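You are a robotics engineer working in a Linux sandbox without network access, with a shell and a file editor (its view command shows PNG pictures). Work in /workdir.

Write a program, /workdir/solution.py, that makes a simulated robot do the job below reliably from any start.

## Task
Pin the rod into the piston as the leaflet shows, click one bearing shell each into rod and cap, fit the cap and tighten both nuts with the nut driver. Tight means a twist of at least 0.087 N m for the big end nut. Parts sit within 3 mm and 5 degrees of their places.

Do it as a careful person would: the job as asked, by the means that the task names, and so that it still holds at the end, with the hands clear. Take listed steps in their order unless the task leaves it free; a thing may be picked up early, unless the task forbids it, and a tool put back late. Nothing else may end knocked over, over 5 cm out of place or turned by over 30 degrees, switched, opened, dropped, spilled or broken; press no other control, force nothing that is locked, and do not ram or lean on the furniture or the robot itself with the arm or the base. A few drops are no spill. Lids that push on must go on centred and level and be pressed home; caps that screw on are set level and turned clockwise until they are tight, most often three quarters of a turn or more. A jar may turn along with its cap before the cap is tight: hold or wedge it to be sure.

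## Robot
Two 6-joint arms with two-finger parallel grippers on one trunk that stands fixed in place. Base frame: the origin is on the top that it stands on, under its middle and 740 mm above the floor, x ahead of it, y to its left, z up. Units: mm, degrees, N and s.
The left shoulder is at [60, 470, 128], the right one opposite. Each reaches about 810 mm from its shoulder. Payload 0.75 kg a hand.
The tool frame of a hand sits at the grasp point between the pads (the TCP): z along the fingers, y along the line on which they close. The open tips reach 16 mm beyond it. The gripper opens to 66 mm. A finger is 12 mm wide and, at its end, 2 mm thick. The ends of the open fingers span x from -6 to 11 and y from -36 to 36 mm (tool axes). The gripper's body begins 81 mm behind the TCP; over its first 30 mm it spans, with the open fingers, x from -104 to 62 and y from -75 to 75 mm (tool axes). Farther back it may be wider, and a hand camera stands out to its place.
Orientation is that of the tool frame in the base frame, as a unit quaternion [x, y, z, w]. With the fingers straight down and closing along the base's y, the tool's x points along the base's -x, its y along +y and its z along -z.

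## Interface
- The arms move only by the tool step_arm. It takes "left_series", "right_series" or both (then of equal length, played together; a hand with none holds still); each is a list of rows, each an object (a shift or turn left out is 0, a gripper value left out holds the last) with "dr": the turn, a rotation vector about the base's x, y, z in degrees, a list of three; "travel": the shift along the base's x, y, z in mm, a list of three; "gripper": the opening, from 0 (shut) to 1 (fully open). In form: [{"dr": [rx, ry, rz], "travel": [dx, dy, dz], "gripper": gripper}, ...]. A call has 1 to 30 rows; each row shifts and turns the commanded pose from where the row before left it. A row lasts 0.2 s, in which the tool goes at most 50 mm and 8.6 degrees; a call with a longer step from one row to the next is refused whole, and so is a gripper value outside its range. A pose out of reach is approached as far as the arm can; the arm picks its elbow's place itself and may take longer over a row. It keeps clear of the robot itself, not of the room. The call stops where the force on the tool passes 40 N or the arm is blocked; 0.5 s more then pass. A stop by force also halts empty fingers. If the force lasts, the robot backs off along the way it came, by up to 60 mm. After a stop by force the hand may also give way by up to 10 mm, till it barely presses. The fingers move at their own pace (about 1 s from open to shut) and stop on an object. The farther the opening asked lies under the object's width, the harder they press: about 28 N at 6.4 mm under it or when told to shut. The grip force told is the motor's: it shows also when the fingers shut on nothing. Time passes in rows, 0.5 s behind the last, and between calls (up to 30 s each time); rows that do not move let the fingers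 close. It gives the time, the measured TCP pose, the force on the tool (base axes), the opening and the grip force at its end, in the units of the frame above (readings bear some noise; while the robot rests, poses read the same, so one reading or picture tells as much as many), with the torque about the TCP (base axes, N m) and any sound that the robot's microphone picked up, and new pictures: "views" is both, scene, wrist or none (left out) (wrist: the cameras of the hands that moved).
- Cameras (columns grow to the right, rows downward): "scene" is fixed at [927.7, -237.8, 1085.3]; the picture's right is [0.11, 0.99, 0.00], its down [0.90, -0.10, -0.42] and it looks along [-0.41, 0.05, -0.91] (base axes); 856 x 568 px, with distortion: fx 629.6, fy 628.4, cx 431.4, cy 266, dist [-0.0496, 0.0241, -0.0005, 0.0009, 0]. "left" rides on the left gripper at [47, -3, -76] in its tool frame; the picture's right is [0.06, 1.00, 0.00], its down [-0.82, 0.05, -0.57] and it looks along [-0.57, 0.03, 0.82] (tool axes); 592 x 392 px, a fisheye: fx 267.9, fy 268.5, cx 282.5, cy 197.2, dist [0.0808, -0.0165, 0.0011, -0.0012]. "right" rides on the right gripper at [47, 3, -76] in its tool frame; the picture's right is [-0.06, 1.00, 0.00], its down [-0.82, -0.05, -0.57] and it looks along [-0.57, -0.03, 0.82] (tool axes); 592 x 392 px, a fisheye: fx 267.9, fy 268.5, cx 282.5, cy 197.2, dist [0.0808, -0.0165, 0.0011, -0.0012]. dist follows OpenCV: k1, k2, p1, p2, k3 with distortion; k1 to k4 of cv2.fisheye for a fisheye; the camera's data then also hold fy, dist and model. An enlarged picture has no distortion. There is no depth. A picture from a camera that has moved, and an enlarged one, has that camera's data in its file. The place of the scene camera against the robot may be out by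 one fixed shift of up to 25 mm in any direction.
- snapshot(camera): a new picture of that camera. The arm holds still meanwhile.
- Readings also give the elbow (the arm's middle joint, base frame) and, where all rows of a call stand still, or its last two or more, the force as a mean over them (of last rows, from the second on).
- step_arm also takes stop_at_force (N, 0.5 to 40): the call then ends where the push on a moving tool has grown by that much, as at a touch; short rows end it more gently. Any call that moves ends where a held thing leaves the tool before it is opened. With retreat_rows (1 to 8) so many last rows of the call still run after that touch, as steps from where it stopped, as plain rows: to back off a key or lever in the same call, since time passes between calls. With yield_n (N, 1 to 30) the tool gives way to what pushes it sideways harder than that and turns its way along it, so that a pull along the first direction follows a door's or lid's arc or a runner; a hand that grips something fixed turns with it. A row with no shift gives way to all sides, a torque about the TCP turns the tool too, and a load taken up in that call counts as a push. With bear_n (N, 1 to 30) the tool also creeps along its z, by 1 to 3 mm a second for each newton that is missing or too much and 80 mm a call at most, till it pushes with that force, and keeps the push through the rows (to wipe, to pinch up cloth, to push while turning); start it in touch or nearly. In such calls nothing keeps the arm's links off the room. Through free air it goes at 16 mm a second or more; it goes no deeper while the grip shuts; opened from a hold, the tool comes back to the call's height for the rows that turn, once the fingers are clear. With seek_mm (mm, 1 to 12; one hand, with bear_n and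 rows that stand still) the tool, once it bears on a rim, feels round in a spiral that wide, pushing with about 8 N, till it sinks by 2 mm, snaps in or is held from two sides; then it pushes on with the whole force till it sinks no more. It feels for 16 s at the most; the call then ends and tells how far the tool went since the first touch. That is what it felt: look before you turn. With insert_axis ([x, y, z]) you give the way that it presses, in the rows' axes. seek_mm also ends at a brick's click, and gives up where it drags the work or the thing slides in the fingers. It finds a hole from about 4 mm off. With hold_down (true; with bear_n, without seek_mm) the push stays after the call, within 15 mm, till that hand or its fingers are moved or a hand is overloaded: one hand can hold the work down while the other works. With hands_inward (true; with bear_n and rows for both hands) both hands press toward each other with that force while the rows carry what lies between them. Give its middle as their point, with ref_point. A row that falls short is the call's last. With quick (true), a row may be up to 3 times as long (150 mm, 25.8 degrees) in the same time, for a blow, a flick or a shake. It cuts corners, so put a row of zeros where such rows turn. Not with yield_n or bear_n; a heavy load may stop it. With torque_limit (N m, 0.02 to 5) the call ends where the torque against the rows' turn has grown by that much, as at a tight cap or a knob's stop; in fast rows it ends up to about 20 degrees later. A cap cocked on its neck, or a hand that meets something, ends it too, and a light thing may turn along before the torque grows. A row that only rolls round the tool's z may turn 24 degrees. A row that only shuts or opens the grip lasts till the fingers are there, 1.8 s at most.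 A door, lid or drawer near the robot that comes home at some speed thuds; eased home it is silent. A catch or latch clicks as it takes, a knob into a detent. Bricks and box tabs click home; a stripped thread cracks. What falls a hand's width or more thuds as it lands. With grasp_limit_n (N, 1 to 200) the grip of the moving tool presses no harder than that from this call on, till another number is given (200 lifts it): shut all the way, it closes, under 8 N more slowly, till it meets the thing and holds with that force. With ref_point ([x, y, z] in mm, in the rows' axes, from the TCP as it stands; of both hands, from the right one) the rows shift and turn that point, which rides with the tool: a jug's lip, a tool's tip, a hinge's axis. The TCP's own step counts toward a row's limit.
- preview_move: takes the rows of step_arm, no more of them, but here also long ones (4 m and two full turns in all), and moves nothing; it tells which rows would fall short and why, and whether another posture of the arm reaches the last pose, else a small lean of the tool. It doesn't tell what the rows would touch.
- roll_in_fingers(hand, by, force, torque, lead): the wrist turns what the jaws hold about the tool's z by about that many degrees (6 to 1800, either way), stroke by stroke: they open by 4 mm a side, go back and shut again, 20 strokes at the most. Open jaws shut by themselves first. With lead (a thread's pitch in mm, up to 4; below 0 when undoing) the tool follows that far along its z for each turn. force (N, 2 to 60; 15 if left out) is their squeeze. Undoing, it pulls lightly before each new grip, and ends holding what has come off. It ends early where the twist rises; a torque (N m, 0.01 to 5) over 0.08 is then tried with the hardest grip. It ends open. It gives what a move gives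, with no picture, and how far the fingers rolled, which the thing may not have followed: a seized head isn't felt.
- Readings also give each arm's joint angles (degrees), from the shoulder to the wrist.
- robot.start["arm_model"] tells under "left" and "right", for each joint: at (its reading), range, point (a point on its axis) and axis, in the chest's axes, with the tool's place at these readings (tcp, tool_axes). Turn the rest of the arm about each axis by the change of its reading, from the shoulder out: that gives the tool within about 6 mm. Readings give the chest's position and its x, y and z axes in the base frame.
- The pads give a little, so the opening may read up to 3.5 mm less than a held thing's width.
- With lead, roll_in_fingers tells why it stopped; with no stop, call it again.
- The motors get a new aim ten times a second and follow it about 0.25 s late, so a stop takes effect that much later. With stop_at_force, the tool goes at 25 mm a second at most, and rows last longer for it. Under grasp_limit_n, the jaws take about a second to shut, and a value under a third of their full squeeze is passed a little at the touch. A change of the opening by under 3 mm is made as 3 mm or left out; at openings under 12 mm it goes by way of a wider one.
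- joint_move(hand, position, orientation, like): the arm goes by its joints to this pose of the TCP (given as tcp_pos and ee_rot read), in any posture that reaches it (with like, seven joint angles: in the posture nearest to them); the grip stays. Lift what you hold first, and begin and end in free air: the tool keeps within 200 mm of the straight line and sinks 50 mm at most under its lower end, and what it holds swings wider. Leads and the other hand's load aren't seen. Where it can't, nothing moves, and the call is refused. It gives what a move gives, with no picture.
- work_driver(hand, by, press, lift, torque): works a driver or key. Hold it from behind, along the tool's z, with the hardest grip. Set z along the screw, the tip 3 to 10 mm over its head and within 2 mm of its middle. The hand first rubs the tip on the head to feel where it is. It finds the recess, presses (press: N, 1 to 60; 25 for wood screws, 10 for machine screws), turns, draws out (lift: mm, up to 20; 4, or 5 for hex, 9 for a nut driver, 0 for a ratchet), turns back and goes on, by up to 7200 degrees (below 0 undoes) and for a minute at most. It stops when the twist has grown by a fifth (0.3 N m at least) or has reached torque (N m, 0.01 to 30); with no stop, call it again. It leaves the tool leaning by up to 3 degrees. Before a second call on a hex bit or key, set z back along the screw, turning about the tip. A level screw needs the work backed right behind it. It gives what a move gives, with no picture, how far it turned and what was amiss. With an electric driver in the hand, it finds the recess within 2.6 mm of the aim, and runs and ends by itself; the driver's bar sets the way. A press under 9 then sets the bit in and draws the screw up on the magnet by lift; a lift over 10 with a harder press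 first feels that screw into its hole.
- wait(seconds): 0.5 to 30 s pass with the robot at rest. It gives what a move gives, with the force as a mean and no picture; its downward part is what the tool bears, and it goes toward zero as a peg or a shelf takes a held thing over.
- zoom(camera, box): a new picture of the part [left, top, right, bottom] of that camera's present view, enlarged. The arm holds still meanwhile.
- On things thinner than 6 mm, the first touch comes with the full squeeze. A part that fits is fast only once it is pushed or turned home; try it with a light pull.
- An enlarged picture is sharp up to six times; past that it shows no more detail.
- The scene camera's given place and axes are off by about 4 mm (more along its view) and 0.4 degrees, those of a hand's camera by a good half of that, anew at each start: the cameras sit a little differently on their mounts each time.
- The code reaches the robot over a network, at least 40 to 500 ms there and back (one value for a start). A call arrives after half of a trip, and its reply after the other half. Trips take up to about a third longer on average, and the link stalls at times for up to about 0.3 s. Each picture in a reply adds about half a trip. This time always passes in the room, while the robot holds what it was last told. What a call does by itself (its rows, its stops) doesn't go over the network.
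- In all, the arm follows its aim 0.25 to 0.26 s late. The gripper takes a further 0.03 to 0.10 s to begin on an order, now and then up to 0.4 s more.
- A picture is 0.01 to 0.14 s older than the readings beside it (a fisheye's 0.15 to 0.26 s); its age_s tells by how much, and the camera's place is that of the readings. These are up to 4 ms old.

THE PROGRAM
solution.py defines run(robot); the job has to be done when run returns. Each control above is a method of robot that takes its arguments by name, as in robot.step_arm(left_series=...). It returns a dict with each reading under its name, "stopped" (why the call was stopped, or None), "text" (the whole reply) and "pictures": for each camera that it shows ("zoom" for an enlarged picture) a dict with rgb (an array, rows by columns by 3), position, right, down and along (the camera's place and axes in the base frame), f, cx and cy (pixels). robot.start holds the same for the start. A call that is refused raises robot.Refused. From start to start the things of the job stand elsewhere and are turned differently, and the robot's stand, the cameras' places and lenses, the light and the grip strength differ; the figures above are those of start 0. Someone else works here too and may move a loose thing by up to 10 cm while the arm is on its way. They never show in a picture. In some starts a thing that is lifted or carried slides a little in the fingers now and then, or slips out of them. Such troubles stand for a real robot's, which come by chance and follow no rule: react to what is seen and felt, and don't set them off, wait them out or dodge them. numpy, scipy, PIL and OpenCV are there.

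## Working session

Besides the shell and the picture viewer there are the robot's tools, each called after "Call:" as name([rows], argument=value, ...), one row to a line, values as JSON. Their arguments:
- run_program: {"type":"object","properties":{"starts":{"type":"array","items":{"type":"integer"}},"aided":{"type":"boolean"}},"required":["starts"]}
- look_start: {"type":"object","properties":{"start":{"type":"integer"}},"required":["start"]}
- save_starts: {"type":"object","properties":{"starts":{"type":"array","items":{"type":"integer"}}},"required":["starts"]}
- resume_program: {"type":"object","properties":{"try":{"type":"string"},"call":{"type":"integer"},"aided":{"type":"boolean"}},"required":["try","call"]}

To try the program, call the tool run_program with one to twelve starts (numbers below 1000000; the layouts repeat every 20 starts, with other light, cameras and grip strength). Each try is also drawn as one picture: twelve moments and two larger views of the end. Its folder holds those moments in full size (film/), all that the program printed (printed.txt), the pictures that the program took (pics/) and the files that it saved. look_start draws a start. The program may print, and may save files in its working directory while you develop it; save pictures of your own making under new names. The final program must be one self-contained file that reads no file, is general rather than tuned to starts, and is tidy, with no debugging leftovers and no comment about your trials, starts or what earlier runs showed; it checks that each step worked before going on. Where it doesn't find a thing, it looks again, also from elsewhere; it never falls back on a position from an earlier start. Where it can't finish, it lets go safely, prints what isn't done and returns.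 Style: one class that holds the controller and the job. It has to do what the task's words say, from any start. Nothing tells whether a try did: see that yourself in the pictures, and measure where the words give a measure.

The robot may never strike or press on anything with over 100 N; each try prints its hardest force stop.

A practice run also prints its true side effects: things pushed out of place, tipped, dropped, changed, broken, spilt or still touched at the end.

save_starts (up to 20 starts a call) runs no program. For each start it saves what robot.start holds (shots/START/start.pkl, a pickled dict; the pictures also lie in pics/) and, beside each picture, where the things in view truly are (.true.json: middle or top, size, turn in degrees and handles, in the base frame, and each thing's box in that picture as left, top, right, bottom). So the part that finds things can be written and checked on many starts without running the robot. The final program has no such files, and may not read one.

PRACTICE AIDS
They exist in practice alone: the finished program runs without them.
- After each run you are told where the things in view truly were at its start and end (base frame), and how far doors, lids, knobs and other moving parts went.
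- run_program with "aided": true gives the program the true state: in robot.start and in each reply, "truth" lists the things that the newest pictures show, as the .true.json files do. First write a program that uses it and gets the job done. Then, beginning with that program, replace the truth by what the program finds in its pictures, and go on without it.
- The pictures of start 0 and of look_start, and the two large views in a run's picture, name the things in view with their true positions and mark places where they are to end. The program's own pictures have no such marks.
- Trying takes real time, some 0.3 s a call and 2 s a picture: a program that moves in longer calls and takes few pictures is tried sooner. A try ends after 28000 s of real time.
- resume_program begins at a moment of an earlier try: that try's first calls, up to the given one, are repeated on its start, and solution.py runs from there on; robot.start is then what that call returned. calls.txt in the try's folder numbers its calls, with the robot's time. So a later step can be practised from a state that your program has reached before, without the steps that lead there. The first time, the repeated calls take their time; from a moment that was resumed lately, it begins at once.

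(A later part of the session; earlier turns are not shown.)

```bash
cd /workdir; cat src/d_arm.py; cat dev/dry.py
```

```text
# ---------------------------------------------------------------- the arms
# A posture is six joint angles in degrees, told as for the right arm. Functions of postures take any number of them.

SIDES = ("left", "right")
OTHER = {"left": "right", "right": "left"}
SHOULDERS = {"left": np.array([60.0, 470, 128]), "right": np.array([60.0, -470, 128])}
ELBOW, FOREARM, HAND_LENGTH = np.array([60.0, 0, 300]), 300.0, 199.7
JOINT_RANGE = np.array([(-73, 73), (-95, 64), (33, 165), (-168, 168), (12, 112), (-168, 168)], float)
JOINT_ENDS = np.array([(-75, 75), (-100, 68), (19, 170), (-170, 170), (10, 118), (-170, 170)], float)
JOINT_SIGNS = {"left": np.array([-1, 1, 1, -1, 1, -1]), "right": np.ones(6)}
LEVERS = np.array([9, 9, 7, 3, 4, 2.0])
COMPLIANCE = np.array([0.55, 0.2, 0.18, 0.73, 0.39, 2.6])
ARM_BOXES = [np.array([(-14, 20, -18, 18, 60, 282), (-16, 70, -38, 38, 282, 318)], float),
             np.array([(-15, 15, -45, 45, -14, 30), (-25, 25, -25, 25, 30, 170), (-32, 32, -32, 32, 170, 320)], float)]
ROOM_BOXES = np.array([(-70, 70, -70, 70, 0, 900), (-300, 480, -1100, -640, 0, 320)], float)
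FOOT_BOXES = np.array([(-100, 100, -100, 100, -128, -90), (-55, 55, -55, 55, -90, 45)], float)


def links(side, posture):
    """The poses of upper arm, forearm and tool in the base frame."""
    q = np.asarray(posture, float).T
    upper = pose(SHOULDERS[side]) @ spin(2, q[0]) @ spin(1, q[1])
    fore = upper @ pose(ELBOW) @ spin(1, q[2])
    return upper, fore, fore @ pose(FOREARM * Z) @ spin(2, q[3]) @ spin(1, q[4]) @ spin(2, q[5]) @ pose(HAND_LENGTH * Z)


def tool_pose(side, posture):
    return links(side, posture)[2]


def jacobian(side, posture):
    """The tool's twist, in its own axes, for a degree of each joint."""
    back = inv(tool_pose(side, posture))
    return np.array([twist_of(back @ T) * 100 for T in tool_pose(side, posture + 0.01 * np.eye(6))]).T


def posture_for(side, T):
    """The posture that gives the tool this pose in the base frame, with a straight elbow where it is too far."""
    x, y, z = (T[..., :3, 3] - HAND_LENGTH * T[..., :3, 2] - SHOULDERS[side]).T
    upper, offset = norm(ELBOW), np.degrees(np.arctan2(ELBOW[0], ELBOW[2]))
    bend = np.arccos(np.clip((x * x + y * y + z * z - upper ** 2 - FOREARM ** 2) / (2 * upper * FOREARM), -1, 1))
    lean = np.arctan2(np.hypot(x, y), z) - np.arctan2(FOREARM * np.sin(bend), upper + FOREARM * np.cos(bend))
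    heading, lean, bend = np.degrees([np.arctan2(y, x), lean, bend])
    W = spin(1, -lean - bend) @ spin(2, -heading) @ T
    wrist = np.degrees([np.arctan2(W[..., 1, 2], W[..., 0, 2]), np.arccos(W[..., 2, 2].clip(-1, 1)),
                        np.arctan2(W[..., 2, 1], -W[..., 2, 0])])
    return np.array([heading, lean - offset, bend + offset, *wrist]).T


def joint_room(posture, ends=JOINT_RANGE):
    """How many degrees the nearest joint is from the end of the range in which it works well, or from other ends."""
    return np.minimum(posture - ends[:, 0], ends[:, 1] - posture).min(-1)


def sag(posture):
    """How far the joints hang beyond their command under the arm's weight."""
    upper, fore, tool = (T[..., :3, :3] for T in links("right", posture))
    hand, across = tool @ [-0.1, 0, 1], upper[..., 1]
    axes = Z, across, across, fore[..., 2], unit(np.cross(fore[..., 2], tool[..., 2])), tool[..., 2]
    loads = (hand, upper @ [0.21, 0, 0.83] + 0.56 * fore[..., 2] + 0.13 * hand, 0.44 * fore[..., 2] + 0.09 * hand,
             0.43 * hand, 0.23 * hand, 1.7 * hand)
    return np.stack([np.cross(load, axis)[..., 2] for axis, load in zip(axes, loads)], -1)


def slack(posture, moves):
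    """How far the command has to lead each joint to get it through its friction, on moves of this size."""
    full = [0.15, 0.28, 0.48, 0.19, 0.23, 0.18] + np.abs(sag(posture)) * [0, 0.5, 0, 0.2, 0, 0]
    return full - [-0.02, 0.12, 0.16, 0.16, 0.15, 0.1] * np.exp(-np.abs(moves) / [0.15, 0.2, 0.3, 0.3, 0.3, 0.3])


def give(side, posture, force, point=PAD):
    """How far the joints give under a force, told in the tool's axes, on a point of the tool."""
    return COMPLIANCE * (jacobian(side, posture).T @ np.r_[force * 0.0573, np.cross(point, force) / 1000])


def read_pose(reply, side):
    return pose(reply[side + "_tcp_pos"], Rotation.from_quat(reply[side + "_ee_rot"]).as_rotvec(degrees=True))


def read_posture(reply, side):
    """The joint readings, made finer by the reading of the tool's pose."""
    q = np.delete(np.array(reply[side + "_joint angles"], float), 2) * JOINT_SIGNS[side]
    weights = 1 / np.array([0.1, 0.1, 0.1, 0.04, 0.04, 0.04])
    miss = twist_of(inv(tool_pose(side, q)) @ read_pose(reply, side))
    return q + np.linalg.lstsq(np.r_[jacobian(side, q) * weights[:, None], np.eye(6) / 0.04],
                               np.r_[miss * weights, np.zeros(6)], rcond=None)[0]


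# ---------------------------------------------------------------- keeping clear

def box_points(boxes, step):
    """Points all over the faces of boxes."""
    out = []
    for box in boxes:
        grid = np.stack(np.meshgrid(*[np.linspace(a, b, int((b - a) / step) + 2) for a, b in box.reshape(3, 2)]), -1)
        grid = grid.reshape(-1, 3)
        out.append(grid[np.isclose(np.repeat(grid, 2, 1), box).any(1)])
    return np.concatenate(out)


def bundled(points, pads, size=16):
    """A body of points, each with a padding, sorted into small bundles that can be passed over when far."""
    groups = [np.arange(len(points))]
    while max(map(len, groups)) > size:
        group = groups.pop(int(np.argmax([len(g) for g in groups])))
        groups += np.array_split(group[np.argsort(points[group, np.ptp(points[group], axis=0).argmax()])], 2)
    index = np.array([np.resize(g, size) for g in groups])
    points, pads = points[index].astype(np.float32), np.broadcast_to(pads, len(points))[index].astype(np.float32)
    centres = points.mean(1)
    return Record(points=points, pads=pads, centres=centres,
                  radii=(np.linalg.norm(points - centres[:, None], axis=2) + pads).max(1))


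@functools.cache
def hand_body(gap):
    """The hand, padded the more the farther from the fingertips."""
    heights = np.r_[16.1, 13:-10:-3, -12:-77:-6]
    sections = np.array(FINGER_SECTIONS)[::-1]
    sections = np.array([heights] + [np.interp(heights, sections[:, 0], sections[:, k]) for k in range(1, 5)]).T
    points = [box_points([np.array([x0, x1, gap / 2 + y0, gap / 2 + y1, z, z])], 4 if z > -12 else 9)
              for z, x0, x1, y0, y1 in sections]
    points = np.unique(np.concatenate(points), axis=0)
    points = np.r_[points, points * [1, -1, 1], box_points(PALM_BOXES, 16)]
    return bundled(points, 0.045 * (PAD[2] - points[:, 2]))


def forearm_body():
    """A flat fork at the elbow, and round from there on."""
    fork, axis = box_points(ARM_BOXES[1][:1], 22), np.outer(np.linspace(30, 300, 28), Z)
    return bundled(np.r_[fork, axis], np.r_[np.full(len(fork), 5), np.interp(axis[:, 2], (100, 190), (30, 39))])


ARM_BODIES = [bundled(box_points(ARM_BOXES[0], 22), 6.0), forearm_body()]


def obstacles(placed):
    """(pose, boxes) pairs as the ways into each box's own frame and its half sizes."""
    boxes = [(T, box.reshape(3, 2)) for T, some in placed for box in np.asarray(some, float).reshape(-1, 6)]
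    return Record(back=np.array([inv(T @ pose(box.mean(1))) for T, box in boxes], np.float32)[:, :3],
                  half=np.array([np.ptp(box, axis=1) / 2 for _, box in boxes], np.float32))


def box_distance(points, half):
    beyond = np.abs(points) - half
    outside = np.maximum(beyond, 0)
    inside = np.minimum(np.maximum(np.maximum(beyond[..., 0], beyond[..., 1]), beyond[..., 2]), 0)
    return np.sqrt(np.einsum("...i,...i", outside, outside)) + inside


def clearance(poses, body, boxes, far):
    """How near a body comes to the boxes at each of its poses, up to the distance far."""
    poses = poses.reshape(-1, 1, 4, 4)
    if len(poses) > 1000:
        return np.concatenate([clearance(some, body, boxes, far) for some in np.array_split(poses, len(poses) // 500)])
    local = boxes.back @ poses.astype(np.float32)
    out = np.full(len(local), float(far))
    middle = body.centres.mean(0)
    size = (np.linalg.norm(body.centres - middle, axis=1) + body.radii).max()
    n, b = np.nonzero(box_distance(local[..., :3] @ middle + local[..., 3], boxes.half) < size + far)
    R, shift, half = local[n, b, :, :3].transpose(0, 2, 1), local[n, b, None, :, 3], boxes.half[b, None]
    k, c = np.nonzero(box_distance(body.centres @ R + shift, half) < body.radii + far)
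    np.minimum.at(out, n[k], (box_distance(body.points[c] @ R[k] + shift[k], half[k]) - body.pads[c]).min(1))
    return out


OWN_FOREARM = obstacles([(np.eye(4), (-25, 25, -25, 25, 0, 215))])


def arm_clearance(side, postures, base, boxes, far):
    """How near the links of an arm on this base come to the boxes, or its hand to them."""
    upper, fore, tool = links(side, np.atleast_2d(postures))
    return np.min([clearance(base @ upper, ARM_BODIES[0], boxes, far), clearance(base @ fore, ARM_BODIES[1], boxes, far),
                   clearance(np.linalg.solve(fore, tool), hand_body(66), OWN_FOREARM, max(far - 20, 0)) + 20], 0)


def between(a, b, step):
    """Postures from a to b, without a, about step mm apart."""
    return np.linspace(a, b, int(norm((b - a) * LEVERS) / step) + 2)[1:]


def plan_path(start, goal, room, margin):
    """Postures between which the arm can go straight and keep the margin (less near ends that have less), or None."""
    ends = np.array([start, goal])
    have = room(ends) - 0.5
    dice = np.random.default_rng(0)

    def free_part(a, b):
        way = between(a, b, 14)
        away = np.linalg.norm((way[:, None] - ends) * LEVERS, axis=2)
        good = room(way) >= np.minimum(margin, (have + 0.15 * np.maximum(away - 25, 0)).min(1))
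        return way if good.all() else way[:good.argmin()]

    def free(a, b):
        way = free_part(a, b)
        return len(way) and np.allclose(way[-1], b)

    def grow(tree, aim):
        near = min(tree, key=lambda path: norm((path[-1] - aim) * LEVERS))
        way = free_part(near[-1], aim)
        arrived = len(way) and np.allclose(way[-1], aim)
        if len(way) > 2 or arrived:
            tree.append(near + [way[-1 if arrived else -2]])
        return arrived

    trees = [[start]], [[goal]]
    path = [start, goal] if free(start, goal) else None
    for count in range(400 * (path is None)):
        tree, other = trees[count % 2], trees[1 - count % 2]
        aim = start + (goal - start) * dice.random() + dice.normal(size=6) * (40 + count) / np.sqrt(LEVERS * 3)
        aim = (aim - [0, 15, 0, 0, 0, 0]).clip(*JOINT_RANGE.T)
        grow(tree, aim)
        if len(tree) > 1 and grow(other, tree[-1][-1]):
            path = trees[0][-1] + trees[1][-1][-2::-1]
            break
    for _ in range(30 * (path is not None and len(path) > 2)):
        i, j = np.sort(dice.choice(len(path) - 1, 2, replace=False))
        a, b = (path[k] + (path[k + 1] - path[k]) * share
                for k, share in zip((i, j), dice.uniform(-0.3, 1.3, 2).clip(0, 1)))
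        if free(a, b):
            path = path[:i + 1] + [a, b] + path[j + 1:]
    return path
"""kinematic dry run of the whole job"""
from off import *
import json,sys
class Dry(Dev):
    quiet=True
    def log(s,*a):
        l=' '.join(map(str,a)); s.lines.append(l)
        if not s.quiet: print(l,flush=True)
    def at(s,side,q):
        if joint_room(q,JOINT_ENDS)<0: s.log('WARN range',side,q)
        s.note_posture(side,np.array(q)); return dict(stopped=None)
    def follow(s,side,corners,step,gaps={},**o):
        c=np.array([s.arms[side].posture,*corners]); s.length+=np.linalg.norm(np.diff(c,axis=0)*LEVERS,axis=1).sum()
        if np.abs(np.diff(c,axis=0)).max()>40: s.log('WARN jump')
        if gaps.get(0) is not None: s.arms[side].gap=gaps[0]
        return s.at(side,corners[-1])
    def move(s,side,goal,push=None): return s.at(side,s.posture(side,goal))
    def play(s,side,commands,*a,**o): return s.at(side,commands[-1]+sag(commands[-1]))
    def bear(s,*a,**o): pass
    def pause(s): pass
    def orient(s,side): pass
    def follow_board(s): pass
    def find_leaflet(s,v): pass
    def view(s,*a): pass
    def look(s,*a,**o): return True
    def save(s,t): pass
    def locate(s,name): s.lost.discard(name)
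    def prepare(s): pass
    def fingers(s,side,gap):
        a=s.arms[side]; a.gap=a.grip.width-1.5 if gap==0 and a.grip else gap; return a.gap
    def settle(s,side,goal,*a,**o): s.move(side,goal); return 0
    def press_shell(s,name,host): super().press_shell(name,host); return True
    def stroke(s,*a): return 30
    def look_at_stud(s,cameras,end,names,*a):
        if names==['driver'] and s.things['driver'].parent=='rod' and s.height('driver')<24.85:
            s.things['driver'].pose=s.things['driver'].pose@screwed(-min(40,(24.85-s.height('driver'))*360))
        return True
    def offset(s,*a): return PistonJob.offset(s,*a)
    def rod_offset(s): return PistonJob.rod_offset(s)
    def advance(s,*a,**o): return PistonJob.advance(s,*a,**o)
def dry(k,quiet=True):
    J=layout(k); J.__class__=Dry; del J.log; J.lines=[]; J.length=0; J.quiet=quiet
    tr=json.load(open(glob.glob(f'/workdir/shots/{k}/pics/*scene.true.json')[0]))['things']
    P=[(apply(inv(BOARD[k]),t['centre']),t['yaw']) for t in tr if t['name']=='big end nut']
    yaw=turn_of(BOARD[k])[2]
    for (p,y),n in zip(P,NUTS): J.put(n,pose((*p[:2],ground_at(p)),(0,0,y-yaw)),spread(1,1))
    return J
if __name__=='__main__':
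    a,b=map(int,sys.argv[1].split('-')); import io,contextlib
    for k in (map(int,sys.argv[2].split(',')) if len(sys.argv)>2 else range(20)):
        J=dry(k,len(sys.argv)<4); t=time.time()
        if a>1: J.things['piston'].pose=spin(2,180)
        if a>2: J.things['rod'].pose=pose(166*Z)
        if a>4: J.put('pin',pose(46*Z),spread(1,1),'piston')
        if a>5: J.put('shell 2',np.eye(4),spread(1,1),'rod')
        if a>6: J.put('shell 1',np.eye(4),spread(1,1),'cap')
        if a>7: J.put('cap',spin(0,180),spread(1,1),'rod')
        J.done=a; J.stop_at=b+1
        with contextlib.redirect_stdout(io.StringIO() if J.quiet else sys.stdout): J.run()
        print(k,'done' if J.done>b else f'FAILED {J.done}',f'{time.time()-t:.0f}s len {J.length/1000:.1f}',' | '.join(' '.join(l.split()[1:l.split().index(next(w for w in l.split()[1:] if '.' in w))+1]) for l in J.lines if l.startswith('choose')),*{l[:110] for l in J.lines if l.startswith(('WARN','TROUBLE'))},flush=True)
```

```bash
cd /workdir; cat src/e_job.py | sed -n 1,400p
```

```text
# ---------------------------------------------------------------- the job

NUTS = ("nut 1", "nut 2")
PARTS = ("piston", "rod", "pin", "cap", "shell 1", "shell 2", "driver", *NUTS)
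HOME_DOUBTS = {"piston": spread((0.3, 0.3, 0.1), (0.1, 0.1, 1)), "rod": spread((0.7, 0.7, 0.2), (0.4, 0.4, 1.5)),
               "pin": spread((1.5, 0.2, 0.2), (0.01, 0.2, 0.2)), "cap": spread((0.8, 0.8, 0.2), (1, 0.3, 1.5)),
               "shell 1": spread((0.8, 0.3, 0.3), (6, 1, 1)), "shell 2": spread((0.8, 0.3, 0.3), (6, 1, 1)),
               "driver": spread((0.5, 0.5, 0.1), (0.7, 0.7, 5))}
ARM_DOUBTS = {"base": spread((15, 15, 3), (0.4, 0.4, 1)), "joints": spread((1, 0.6, 0.6), (3.5, 2.2, 3.5)),
              "rest": spread(0.4, (0.17, 0.17, 0.3)), "camera": spread(2.2, 0.2)}
PARKING = {"left": np.array([-25.0, -20, 90, 0, 100, 0]), "right": np.array([25.0, -20, 90, 0, 100, 0])}
LEAST_MOVES = np.array([0.12, 0.15, 0.25, 0.45, 0.3, 0.45])
MOVE_NOISE = spread(0.45, 0.13)
FRICTION_DOUBT = np.diag([0.01, 0.04, 0.04, 0.04, 0.04, 0.04, 0.03, 0.05, 0.06, 0.04, 0.04, 0.04]) ** 2
LIMIT = 60  # what costs more than this is not tried
TWIST_GRIP = 8  # N; on the six-sided handle this carries well over the twist that makes a nut tight
HALVES, SIXTHS = spin(2, [0, 180]), spin(2, range(0, 360, 60))
FINGERTIPS = np.array([PAD + [0, 8, 0], PAD - [0, 8, 0], PAD - 15 * Z])


class Unfinished(Exception):
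    """A step could not be done."""


def hand_poses(point, tilt, heading, roll=0, depth=5):
    """Poses of the tool whose pads have the point so deep between them, for each tilt from straight down."""
    out = spin(2, heading) @ spin(1, 180 - np.asarray(tilt, float)) @ spin(2, roll) @ pose(depth * Z - PAD)
    out[..., :3, 3] += point
    return out


def grips(width, gap, points, tilts, headings, depth=3, turns=(np.eye(4),), mirror=False, avoid=None, rolls=(0, 180),
          cost=0, final=False):
    """Ways to hold a thing, in its own frame: how wide it is there, how far to open and the poses of the tool.

    Those that come near the boxes to avoid cost more. A final grip can put the thing in its place.
    """
    poses = np.array([hand_poses(*choice, depth) for choice in itertools.product(points, tilts, headings, rolls)])
    if mirror:
        poses = np.r_[poses, np.diag([1, -1, 1, 1]) @ poses @ np.diag([1, -1, 1, 1])]
    poses = (np.reshape(turns, (-1, 1, 4, 4)) @ poses).reshape(-1, 4, 4)
    room = np.full(len(poses), 2) if avoid is None else clearance(poses, hand_body(gap), obstacles([(np.eye(4), avoid)]), 2)
    return Record(width=width, gap=gap, depth=depth, final=final, poses=poses, costs=cost + short_of(room, 2, 0.6))


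def only(grip, poses, costs):
    """The same kind of grip at just these poses."""
    return Record(**dict(vars(grip), poses=poses, costs=costs))


def handling(name, boxes):
    """How a part is handled: its final grips, and the relay grips that get it from where it lies into one of those.

    A part with rests is put down in one of them in between; the others pass from hand to hand, leaning so far.
    """
    final, relay = functools.partial(grips, final=True), grips
    lean, rests, lying = 180, [], HALVES @ inv(ON_SIDE)
    if name == "piston":
        finals = relays = [final(4.2, 12, [(-16.8, -28.3, 61.5)], (50, 52, 54, 56), [-29], 3, HALVES, True, rolls=[0])]
        rests = RESTS["piston"]
    elif name == "rod":
        finals = [final(21, 30, [(0, 0, z) for z in (-56, -63, -70, -84)], [*range(45, 81, 5), *range(90, 131, 10)],
                        (0, 180), avoid=boxes)]
        relays = [relay(20, 29, [(0, -7, -30), (0, -14, -27)], range(10, 41, 5), [90], 4, HALVES, avoid=boxes), *finals]
        lean = 10
    elif name == "pin":
        finals = [final(18, 25, [(23.5, 0, 0)], range(20, 56, 5), [180], 5.5, spin(0, range(0, 360, 30)))]
        relays = [relay(18, 25, [(x, 0, 0) for x in (0, 3)], range(5, 46, 5), [0], depth, spin(0, range(-20, 26, 5)),
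                        cost=6 - depth) for depth in (6, 3)]
        relays.append(relay(56, 64, [(0, 0, 0)], range(0, 56, 5), (90, -90), 3, cost=3))
        lean = 90
    elif name == "cap":
        finals = [final(20, 30, [(0, -28.5, -12)], range(-30, 211, 5), [90], 3, HALVES, avoid=boxes)]
        relays = [*finals, relay(24, 34, [(-12, y, 2) for y in (-31, 31)], range(0, 51, 10), (90, -90), 3, lying)]
    elif name == "driver":
        turns = spin(2, range(0, 360, 30))
        finals = [final(30.5, 44, [(0, 0, 52), (0, 0, 58)], (55, 60, 65), [0], 9, turns, rolls=[0])]
        relays = [relay(30.5, gap, [(0, 0, 54), (0, 0, 84)], range(50, 131, 16), [0], depth, spin(2, range(0, 360, 15)), cost=8 - depth)
                  for gap, depth in ((44, 8), (38, 3.5))]
        lean = 40
    elif name in NUTS:
        finals = [final(10, 18, [(0, 0, 7)], (44, 46, 48), [90], 2, SIXTHS, rolls=[0])]
        relays = [relay(10, 18, [(0, 0, 7)], range(0, 46, 5), [90], 2, SIXTHS),
                  relay(11.5, 19, [(0, 0, 5)], (40, 45, 50), [0], 0, HALVES, cost=5),
                  relay(9, 17, [(4.5, 0, 2)], range(0, 46, 5), (90, -90), 2, inv(ON_SIDE))]
        rests = RESTS["nut"]
    else:
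        finals = [final(20.4, 30, [(0, -21.1, -2.5)], range(0, 76, 5), [90], 3.5, HALVES),
                  final(47, 53, [(x, 0, -2) for x in (-4, -8)], range(10, 61, 5), [0], 3.5, HALVES)]
        relays = [finals[0], relay(20.4, 30, [(0, 0, -22.3)], range(130, 231, 10), [90], 6),
                  relay(2.5, 14, [(-22.3, 0, 4)], range(0, 51, 10), (90, -90), 3, spin(0, range(-60, 61, 20))[:, None] @ lying)]
        lean = 60
    return Record(finals=finals, relays=relays, lean=lean, rests=[T for T, _ in rests])


def pokes(point, way, tilts, headings):
    """Ways to press on a point of a thing with the shut fingertips, whose foremost corner then lies there."""
    out = grips(0, 0, [(0, 0, 0)], tilts, headings, -0.7)
    corners = out.poses[:, :3, 0] * 4.9
    out.poses[:, :3, 3] += point - corners * np.sign(corners @ way)[:, None]
    return out


def slanted_poses(place, gap, angles):
    """For rows of heading, tilt, side tilt and roll, the tool's poses round a nut at a place, just clear of the ground."""
    out = spin(2, angles[:, 0]) @ spin(1, 180 - angles[:, 1]) @ spin(0, angles[:, 2]) @ spin(2, angles[:, 3])
    up = out[:, 2, :3]
    out[:, :3, 3] = place - np.einsum("nij,nj->ni", out[:, :3, :3], PAD - 1.5 * Z - 4 * up * X)
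    out[:, 2, 3] = place[2] + 1.3 - (up * (PAD - np.sign(up) * [4.9, gap / 2 + 0.4, 0])).sum(1)
    return out


def clash(first, first_poses, second, second_poses):
    """How much each pair of grips on one thing gets in each other's way, also while one hand comes or goes."""
    boxes, cost = obstacles([(np.eye(4), hand_boxes(first.gap))]), 0
    for leaving, coming, want in ((0, 0, 6), (0, 40, 10), (35, 0, 10)):
        relative = np.linalg.inv(backed(first_poses, leaving))[:, None] @ backed(second_poses, coming)
        cost += short_of(clearance(relative, hand_body(second.gap), boxes, want), want, want / 4)
    return cost.reshape(len(first_poses), -1)


def grounded(grip, rest):
    """How much each pose of a grip is hindered by the ground on which the thing lies in this rest."""
    return short_of(clearance(rest @ grip.poses, hand_body(grip.gap), obstacles([(np.eye(4), GROUND_BOXES[0])]), 3), 3, 0.8)


def between_pads(held, scale=1.0):
    """The doubt about a thing that the fingers hold at this pose."""
    C = carried(inv(pose(PAD - 4 * Z)) @ held)
    return C @ spread((0.7, 0.2, 0.7), (1.2, 2.5, 0.8)) @ C.T * scale ** 2


def in_world(doubt, T):
    """A doubt that is told in the world's axes, in those of a thing at this pose."""
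    C = carried(pose(turn=turn_of(T)))
    return C @ doubt @ C.T


def backed(T, distance):
    """The pose of a tool that has backed away along its fingers."""
    return T @ pose(-distance * Z)


def screwed(angle):
    """The move of a nut that is turned clockwise by so many degrees."""
    return pose(-angle / 360 * PITCH * Z, -angle * Z)


def eased(count):
    """About so many shares of a way, up to 1, that start and end gently."""
    share = np.linspace(0, 1, int(count) + 2)[1:]
    return share - 0.12 * np.sin(2 * np.pi * share)


def short_of(have, want, scale):
    return (np.maximum(want - have, 0) / scale) ** 2


class PistonJob:
    """Drives the two arms and builds the piston and rod."""

    def __init__(self, robot):
        self.robot = robot
        self.lenses = robot.start["pictures"]
        self.models = {"board": board_model(), "leaflet": leaflet_model(), "piston": piston_model(), "rod": rod_model(),
                       "pin": pin_model(), "cap": cap_model(), "shell 1": shell_model(), "shell 2": shell_model(),
                       "driver": driver_model(), "nut 1": nut_model(), "nut 2": nut_model()}
        self.handling = {name: handling(name, self.models[name].boxes) for name in PARTS}
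        self.things = {name: Record(pose=pose(place), parent=None, shape=self.models[name].shape)
                       for name, place in {"board": (0, 0, 0), **HOMES}.items()}
        self.lost, self.clicks, self.backdrop = set(), 0, None
        doubts = {**dict.fromkeys((*PARTS, "scene camera"), spread(1, 1)), **HOME_DOUBTS,
                  **{f"{side} {key}": doubt for side in SIDES for key, doubt in ARM_DOUBTS.items()}}
        self.slots = {name: slice(6 * k, 6 * k + 6) for k, name in enumerate(doubts)}
        self.doubt = block_diag(*doubts.values())
        self.arms = {}
        for side in SIDES:
            posture = read_posture(robot.start, side)
            self.arms[side] = Record(posture=posture, command=tool_pose(side, posture - sag(posture)), base=np.eye(4),
                                     offsets=np.zeros(6), rest=np.zeros(6), bias=np.zeros(6), play=np.zeros(6),
                                     friction_doubt=FRICTION_DOUBT, grip=None, snags=[])
            self.things[side] = Record(pose=np.eye(4), parent=None, shape=None)
            self.things[side + " camera"] = Record(pose=CAMERA_MOUNTS[side], parent=side, shape=None)
        self.take_in(robot.start)

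    # ------------------------------------------------------------ what is known, and how well

    def take_in(self, reply):
        """Notes the readings of a reply, and whether the fingers still hold what they took."""
        self.clicks += "snap" in (reply.get("heard") or "")
        for side, arm in self.arms.items():
            self.note_posture(side, read_posture(reply, side))
            arm.gap = reply[side + "_finger_gap"]
            self.things[side].shape = hand_shape(round(arm.gap))
        for side, arm in self.arms.items():
            name = self.load(side)
            if name and arm.gap < 0.45 * arm.grip.width:
                self.put(name, self.where(name), spread(1, 1))
                self.miss_thing(name, "slipped out of the fingers")
        return reply

    def miss_thing(self, name, how):
        self.lost.add(name)
        raise Unfinished(f"the {name} {how}")

    def note_posture(self, side, posture):
        """What the arm's model leaves unexplained is forgotten as the arm moves on."""
        arm = self.arms[side]
        kept = np.exp(-norm((posture - arm.posture) * LEVERS) / 200)
        self.forget(side + " rest", kept, ARM_DOUBTS["rest"])
        arm.posture, arm.rest = posture, arm.rest * kept
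        kept = kept ** 0.25
        arm.bias, arm.play = arm.bias * kept, arm.play * kept
        arm.friction_doubt = kept ** 2 * arm.friction_doubt + (1 - kept ** 2) * FRICTION_DOUBT
        self.things[side].pose = self.true_pose(side, posture)

    def forget(self, name, kept, doubt):
        slot = self.slots[name]
        self.doubt[slot] *= kept
        self.doubt[:, slot] *= kept
        self.doubt[slot, slot] += (1 - kept ** 2) * doubt

    def true_pose(self, side, posture):
        arm = self.arms[side]
        return arm.base @ tool_pose(side, posture + arm.offsets) @ pose(*arm.rest.reshape(2, 3))

    def posture(self, side, T):
        """The readings at which the tool truly has this pose."""
        arm = self.arms[side]
        return posture_for(side, inv(arm.base) @ T @ inv(pose(*arm.rest.reshape(2, 3)))) - arm.offsets

    def where(self, name):
        return world_pose(self.things, name)

    def holder(self, name):
        """The hand that carries a thing, or None."""
        return next((side for side in SIDES if side in lineage(self.things, name)), None)

    def load(self, side):
        """The part that a hand's fingers hold, or None."""
        return next((name for name in PARTS if name in self.things and self.things[name].parent == side), None)

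    def offset(self, name, T):
        """The shift and the turn by which a thing is off a pose, in that pose's axes."""
        return twist_of(inv(T) @ self.where(name)).reshape(2, 3)

    def root(self, name):
        """The part that a thing is built onto, or the thing itself."""
        return [link for link in lineage(self.things, name) if link not in SIDES][-1]

    def twist_rows(self, name):
        """How the twist of a thing or a tool depends on all that is in doubt."""
        rows = np.zeros((6, len(self.doubt)))
        if name in SIDES:
            posture = self.arms[name].posture + self.arms[name].offsets
            rows[:, self.slots[name + " base"]] = carried(tool_pose(name, posture))
            rows[:, self.slots[name + " joints"]] = jacobian(name, posture)
            name += " rest"
        rows[:, self.slots[name]] = np.eye(6)
        return rows

    def learn(self, result):
        """Takes in what a fit found out about its free things."""
        rows = np.concatenate([self.twist_rows(name) for name in result.poses])
        prior = rows @ self.doubt @ rows.T
        gain = np.linalg.solve(prior, rows @ self.doubt).T
        self.doubt = self.doubt - gain @ (prior - result.covariance) @ gain.T
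        self.doubt = (self.doubt + self.doubt.T) / 2
        step = {name: (gain @ result.twists)[slot] for name, slot in self.slots.items()}
        for name in set(step) & set(self.things):
            self.things[name].pose = self.things[name].pose @ pose(*step[name].reshape(2, 3))
        for side, arm in self.arms.items():
            arm.base = arm.base @ pose(*step[side + " base"].reshape(2, 3))
            arm.offsets, arm.rest = arm.offsets + step[side + " joints"], arm.rest + step[side + " rest"]
            self.things[side].pose = self.true_pose(side, arm.posture)

    def put(self, name, T, doubt, parent=None):
        """Notes that a thing has this pose on its parent, or in the world."""
        self.things[name] = Record(pose=T, parent=parent, shape=self.models[name].shape if name in self.models else None)
        slot = self.slots[name]
        self.doubt[slot], self.doubt[:, slot] = 0, 0
        self.doubt[slot, slot] = doubt

    def unsettle(self, name, doubt):
        """Notes that a thing may have shifted."""
        self.doubt[self.slots[name], self.slots[name]] += doubt

    def jolt(self, shift, turn):
        """Notes that the board may have slid, which moves both arms and the scene camera in its frame."""
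        rows = np.zeros((len(self.doubt), 6))
        rows[self.slots["scene camera"]] = carried(self.where("scene camera"))
        for side, arm in self.arms.items():
            rows[self.slots[side + " base"]] = carried(arm.base)
        self.doubt += rows @ spread((shift, shift, 0), (0, 0, turn)) @ rows.T

    def rattle(self, name, place, doubt, kept):
        """Notes that a thing may have shifted within its play round a place, or that place turned by half a turn."""
        T = self.things[name].pose
        place = place @ spin(2, 180 * (T[:3, 0] @ place[:3, 0] < 0))
        self.things[name].pose = place @ pose(*kept * twist_of(inv(place) @ T).reshape(2, 3))
        self.forget(name, kept, doubt)

    # ------------------------------------------------------------ looking

    def find_board(self, view):
        """Searches the whole scene picture for the board."""
        camera, before = camera_pose(view.picture), self.things.get("scene camera")
        things = {name: self.things[name] for name in ("board", *HOMES) if name == "board" or not before}
        found = []
        for board, _ in search_plane(view.picture, camera, things["board"].shape, np.eye(4), np.arange(280, 700, 10),
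                                     np.arange(-240, 241, 10), np.arange(-75, 76, 3), 3, 4):
            things["scene camera"] = Record(pose=inv(board) @ camera, parent=None, shape=None)
            C = carried(things["scene camera"].pose)
            found.append(fit([view], things, ["scene camera"], C @ spread(12, (0.4, 0.4, 2)) @ C.T + spread(1, 0.3), set(things)))
        best = max(found, key=lambda result: result.score)
        if best.match["board"][0] < 0.4:
            raise Unfinished("the parts board is not to be seen")
        slide = flattened(best.poses["scene camera"] @ inv(before.pose if before else camera))
        for side, arm in self.arms.items():
            arm.base = slide @ arm.base
            self.things[side].pose = self.true_pose(side, arm.posture)
        if before:
            before.pose = slide @ before.pose
        else:
            self.put("scene camera", best.poses["scene camera"], 4 * best.covariance)

    def follow_board(self):
        """Learns from the scene camera how far the board has slid."""
        view = self.view("scene")
        self.jolt(5, 1)
        result = self.match([view], (), ("board",), 3)
        if result.share < 0.55:
            self.find_board(view)
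            result = self.match([view], (), ("board",), 3)
        self.learn(result)
        self.recognise([self.view("scene", box_points(np.array([(-90, 90, -170, 170, 0, 160)]), 999))], (), least=0.5)

    def find_leaflet(self, view):
        """Finds the leaflet, which stands where the elbows pass."""
        things = {name: self.things[name] for name in ("board", "scene camera")}
        found, C, shape = [], carried(LEAFLET_LEAN), self.models["leaflet"].shape
        for T, _ in search_plane(view.picture, self.where("scene camera"), shape, LEAFLET_LEAN, np.arange(-500, -180, 8),
                                 np.arange(-300, 301, 8), np.arange(-40, 41, 2), 2, 6):
            things["leaflet"] = Record(pose=T, parent=None, shape=shape)
            found.append(fit([view], things, ["leaflet"], C @ spread((6, 6, 0.5), (0.1, 0.1, 1.5)) @ C.T, {"leaflet"}))
        T = max(found, key=lambda result: result.score).poses["leaflet"]
        self.things["leaflet"] = Record(pose=inv(self.where("scene camera")) @ T, parent="scene camera", shape=shape)

    def nut_spots(self, view, known):
        """The places where a view shows brass, the clearest first, but not that of the known nuts."""
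        camera = self.where(view.carrier)
        spots = [(score, place) for ground in (BOARD_TOP, 0) for score, place in brass_spots(view.picture, camera, ground + 5)
                 if ground_at(place) == ground]
        taken, places = [self.where(name)[:3, 3] for name in known], []
        for _, place in sorted(spots, key=lambda spot: -spot[0]):
            if all(norm(np.cross(unit(place - camera[:3, 3]), other - place)) > 22 for other in taken + places):
                places.append(place - 5 * Z)
        return places

    def spot_nuts(self, view):
        """Notes roughly where the nuts lie that are not known yet."""
        missing = [name for name in NUTS if name not in self.things]
        for name, place in zip(missing, missing and self.nut_spots(view, set(NUTS) - set(missing))):
            self.put(name, pose(place), spread((3, 3, 0.1), (0.1, 0.1, 15)))

    def find_mount(self, side, picture):
        """Learns from the hand's own fingers where its camera sits."""
        camera = side + " camera"
        things = {side: Record(pose=np.eye(4), parent=None, shape=finger_lines(self.arms[side].gap)),
                  camera: self.things[camera]}
        slot = self.slots[camera]
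        result = fit([Record(picture=picture, carrier=camera, mount=np.eye(4))], things, [camera],
                     self.doubt[slot, slot], {side}, tries=100)
        if result.match[side][0] > 0.7:
            self.learn(result)
            self.unsettle(camera, spread(0.12, 0.02))

    def pause(self):
        """Lets the arms come to rest, since pictures are older than the readings."""
        self.take_in(self.robot.wait(seconds=0.5))

    def view(self, camera, points=None):
        """A new picture of a camera, enlarged on these points of the world."""
        lens = self.lenses[camera]
        if points is None:
            picture = self.robot.snapshot(camera=camera)["pictures"][camera]
            picture = straightened(picture) if camera == "scene" else picture
        else:
            size = np.array(lens["rgb"].shape[1::-1])
            pixels = project(lens, apply(inv(self.where(camera + " camera")), points)).clip(0, size)
            half = np.maximum(np.ptp(pixels, axis=0).max() / 2 + 6, size / 12 if camera == "scene" else 55)
            half = np.minimum(half, size / 2 if camera == "scene" else 170)
            middle = ((pixels.min(0) + pixels.max(0)) / 2).clip(half, size - half)
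            box = np.r_[middle - half, middle + half].round().astype(int).tolist()
            picture = self.robot.zoom(camera=camera, box=box)["pictures"]["zoom"]
        return Record(picture=picture, carrier=camera + " camera", mount=np.eye(4))

    def body(self, name):
```

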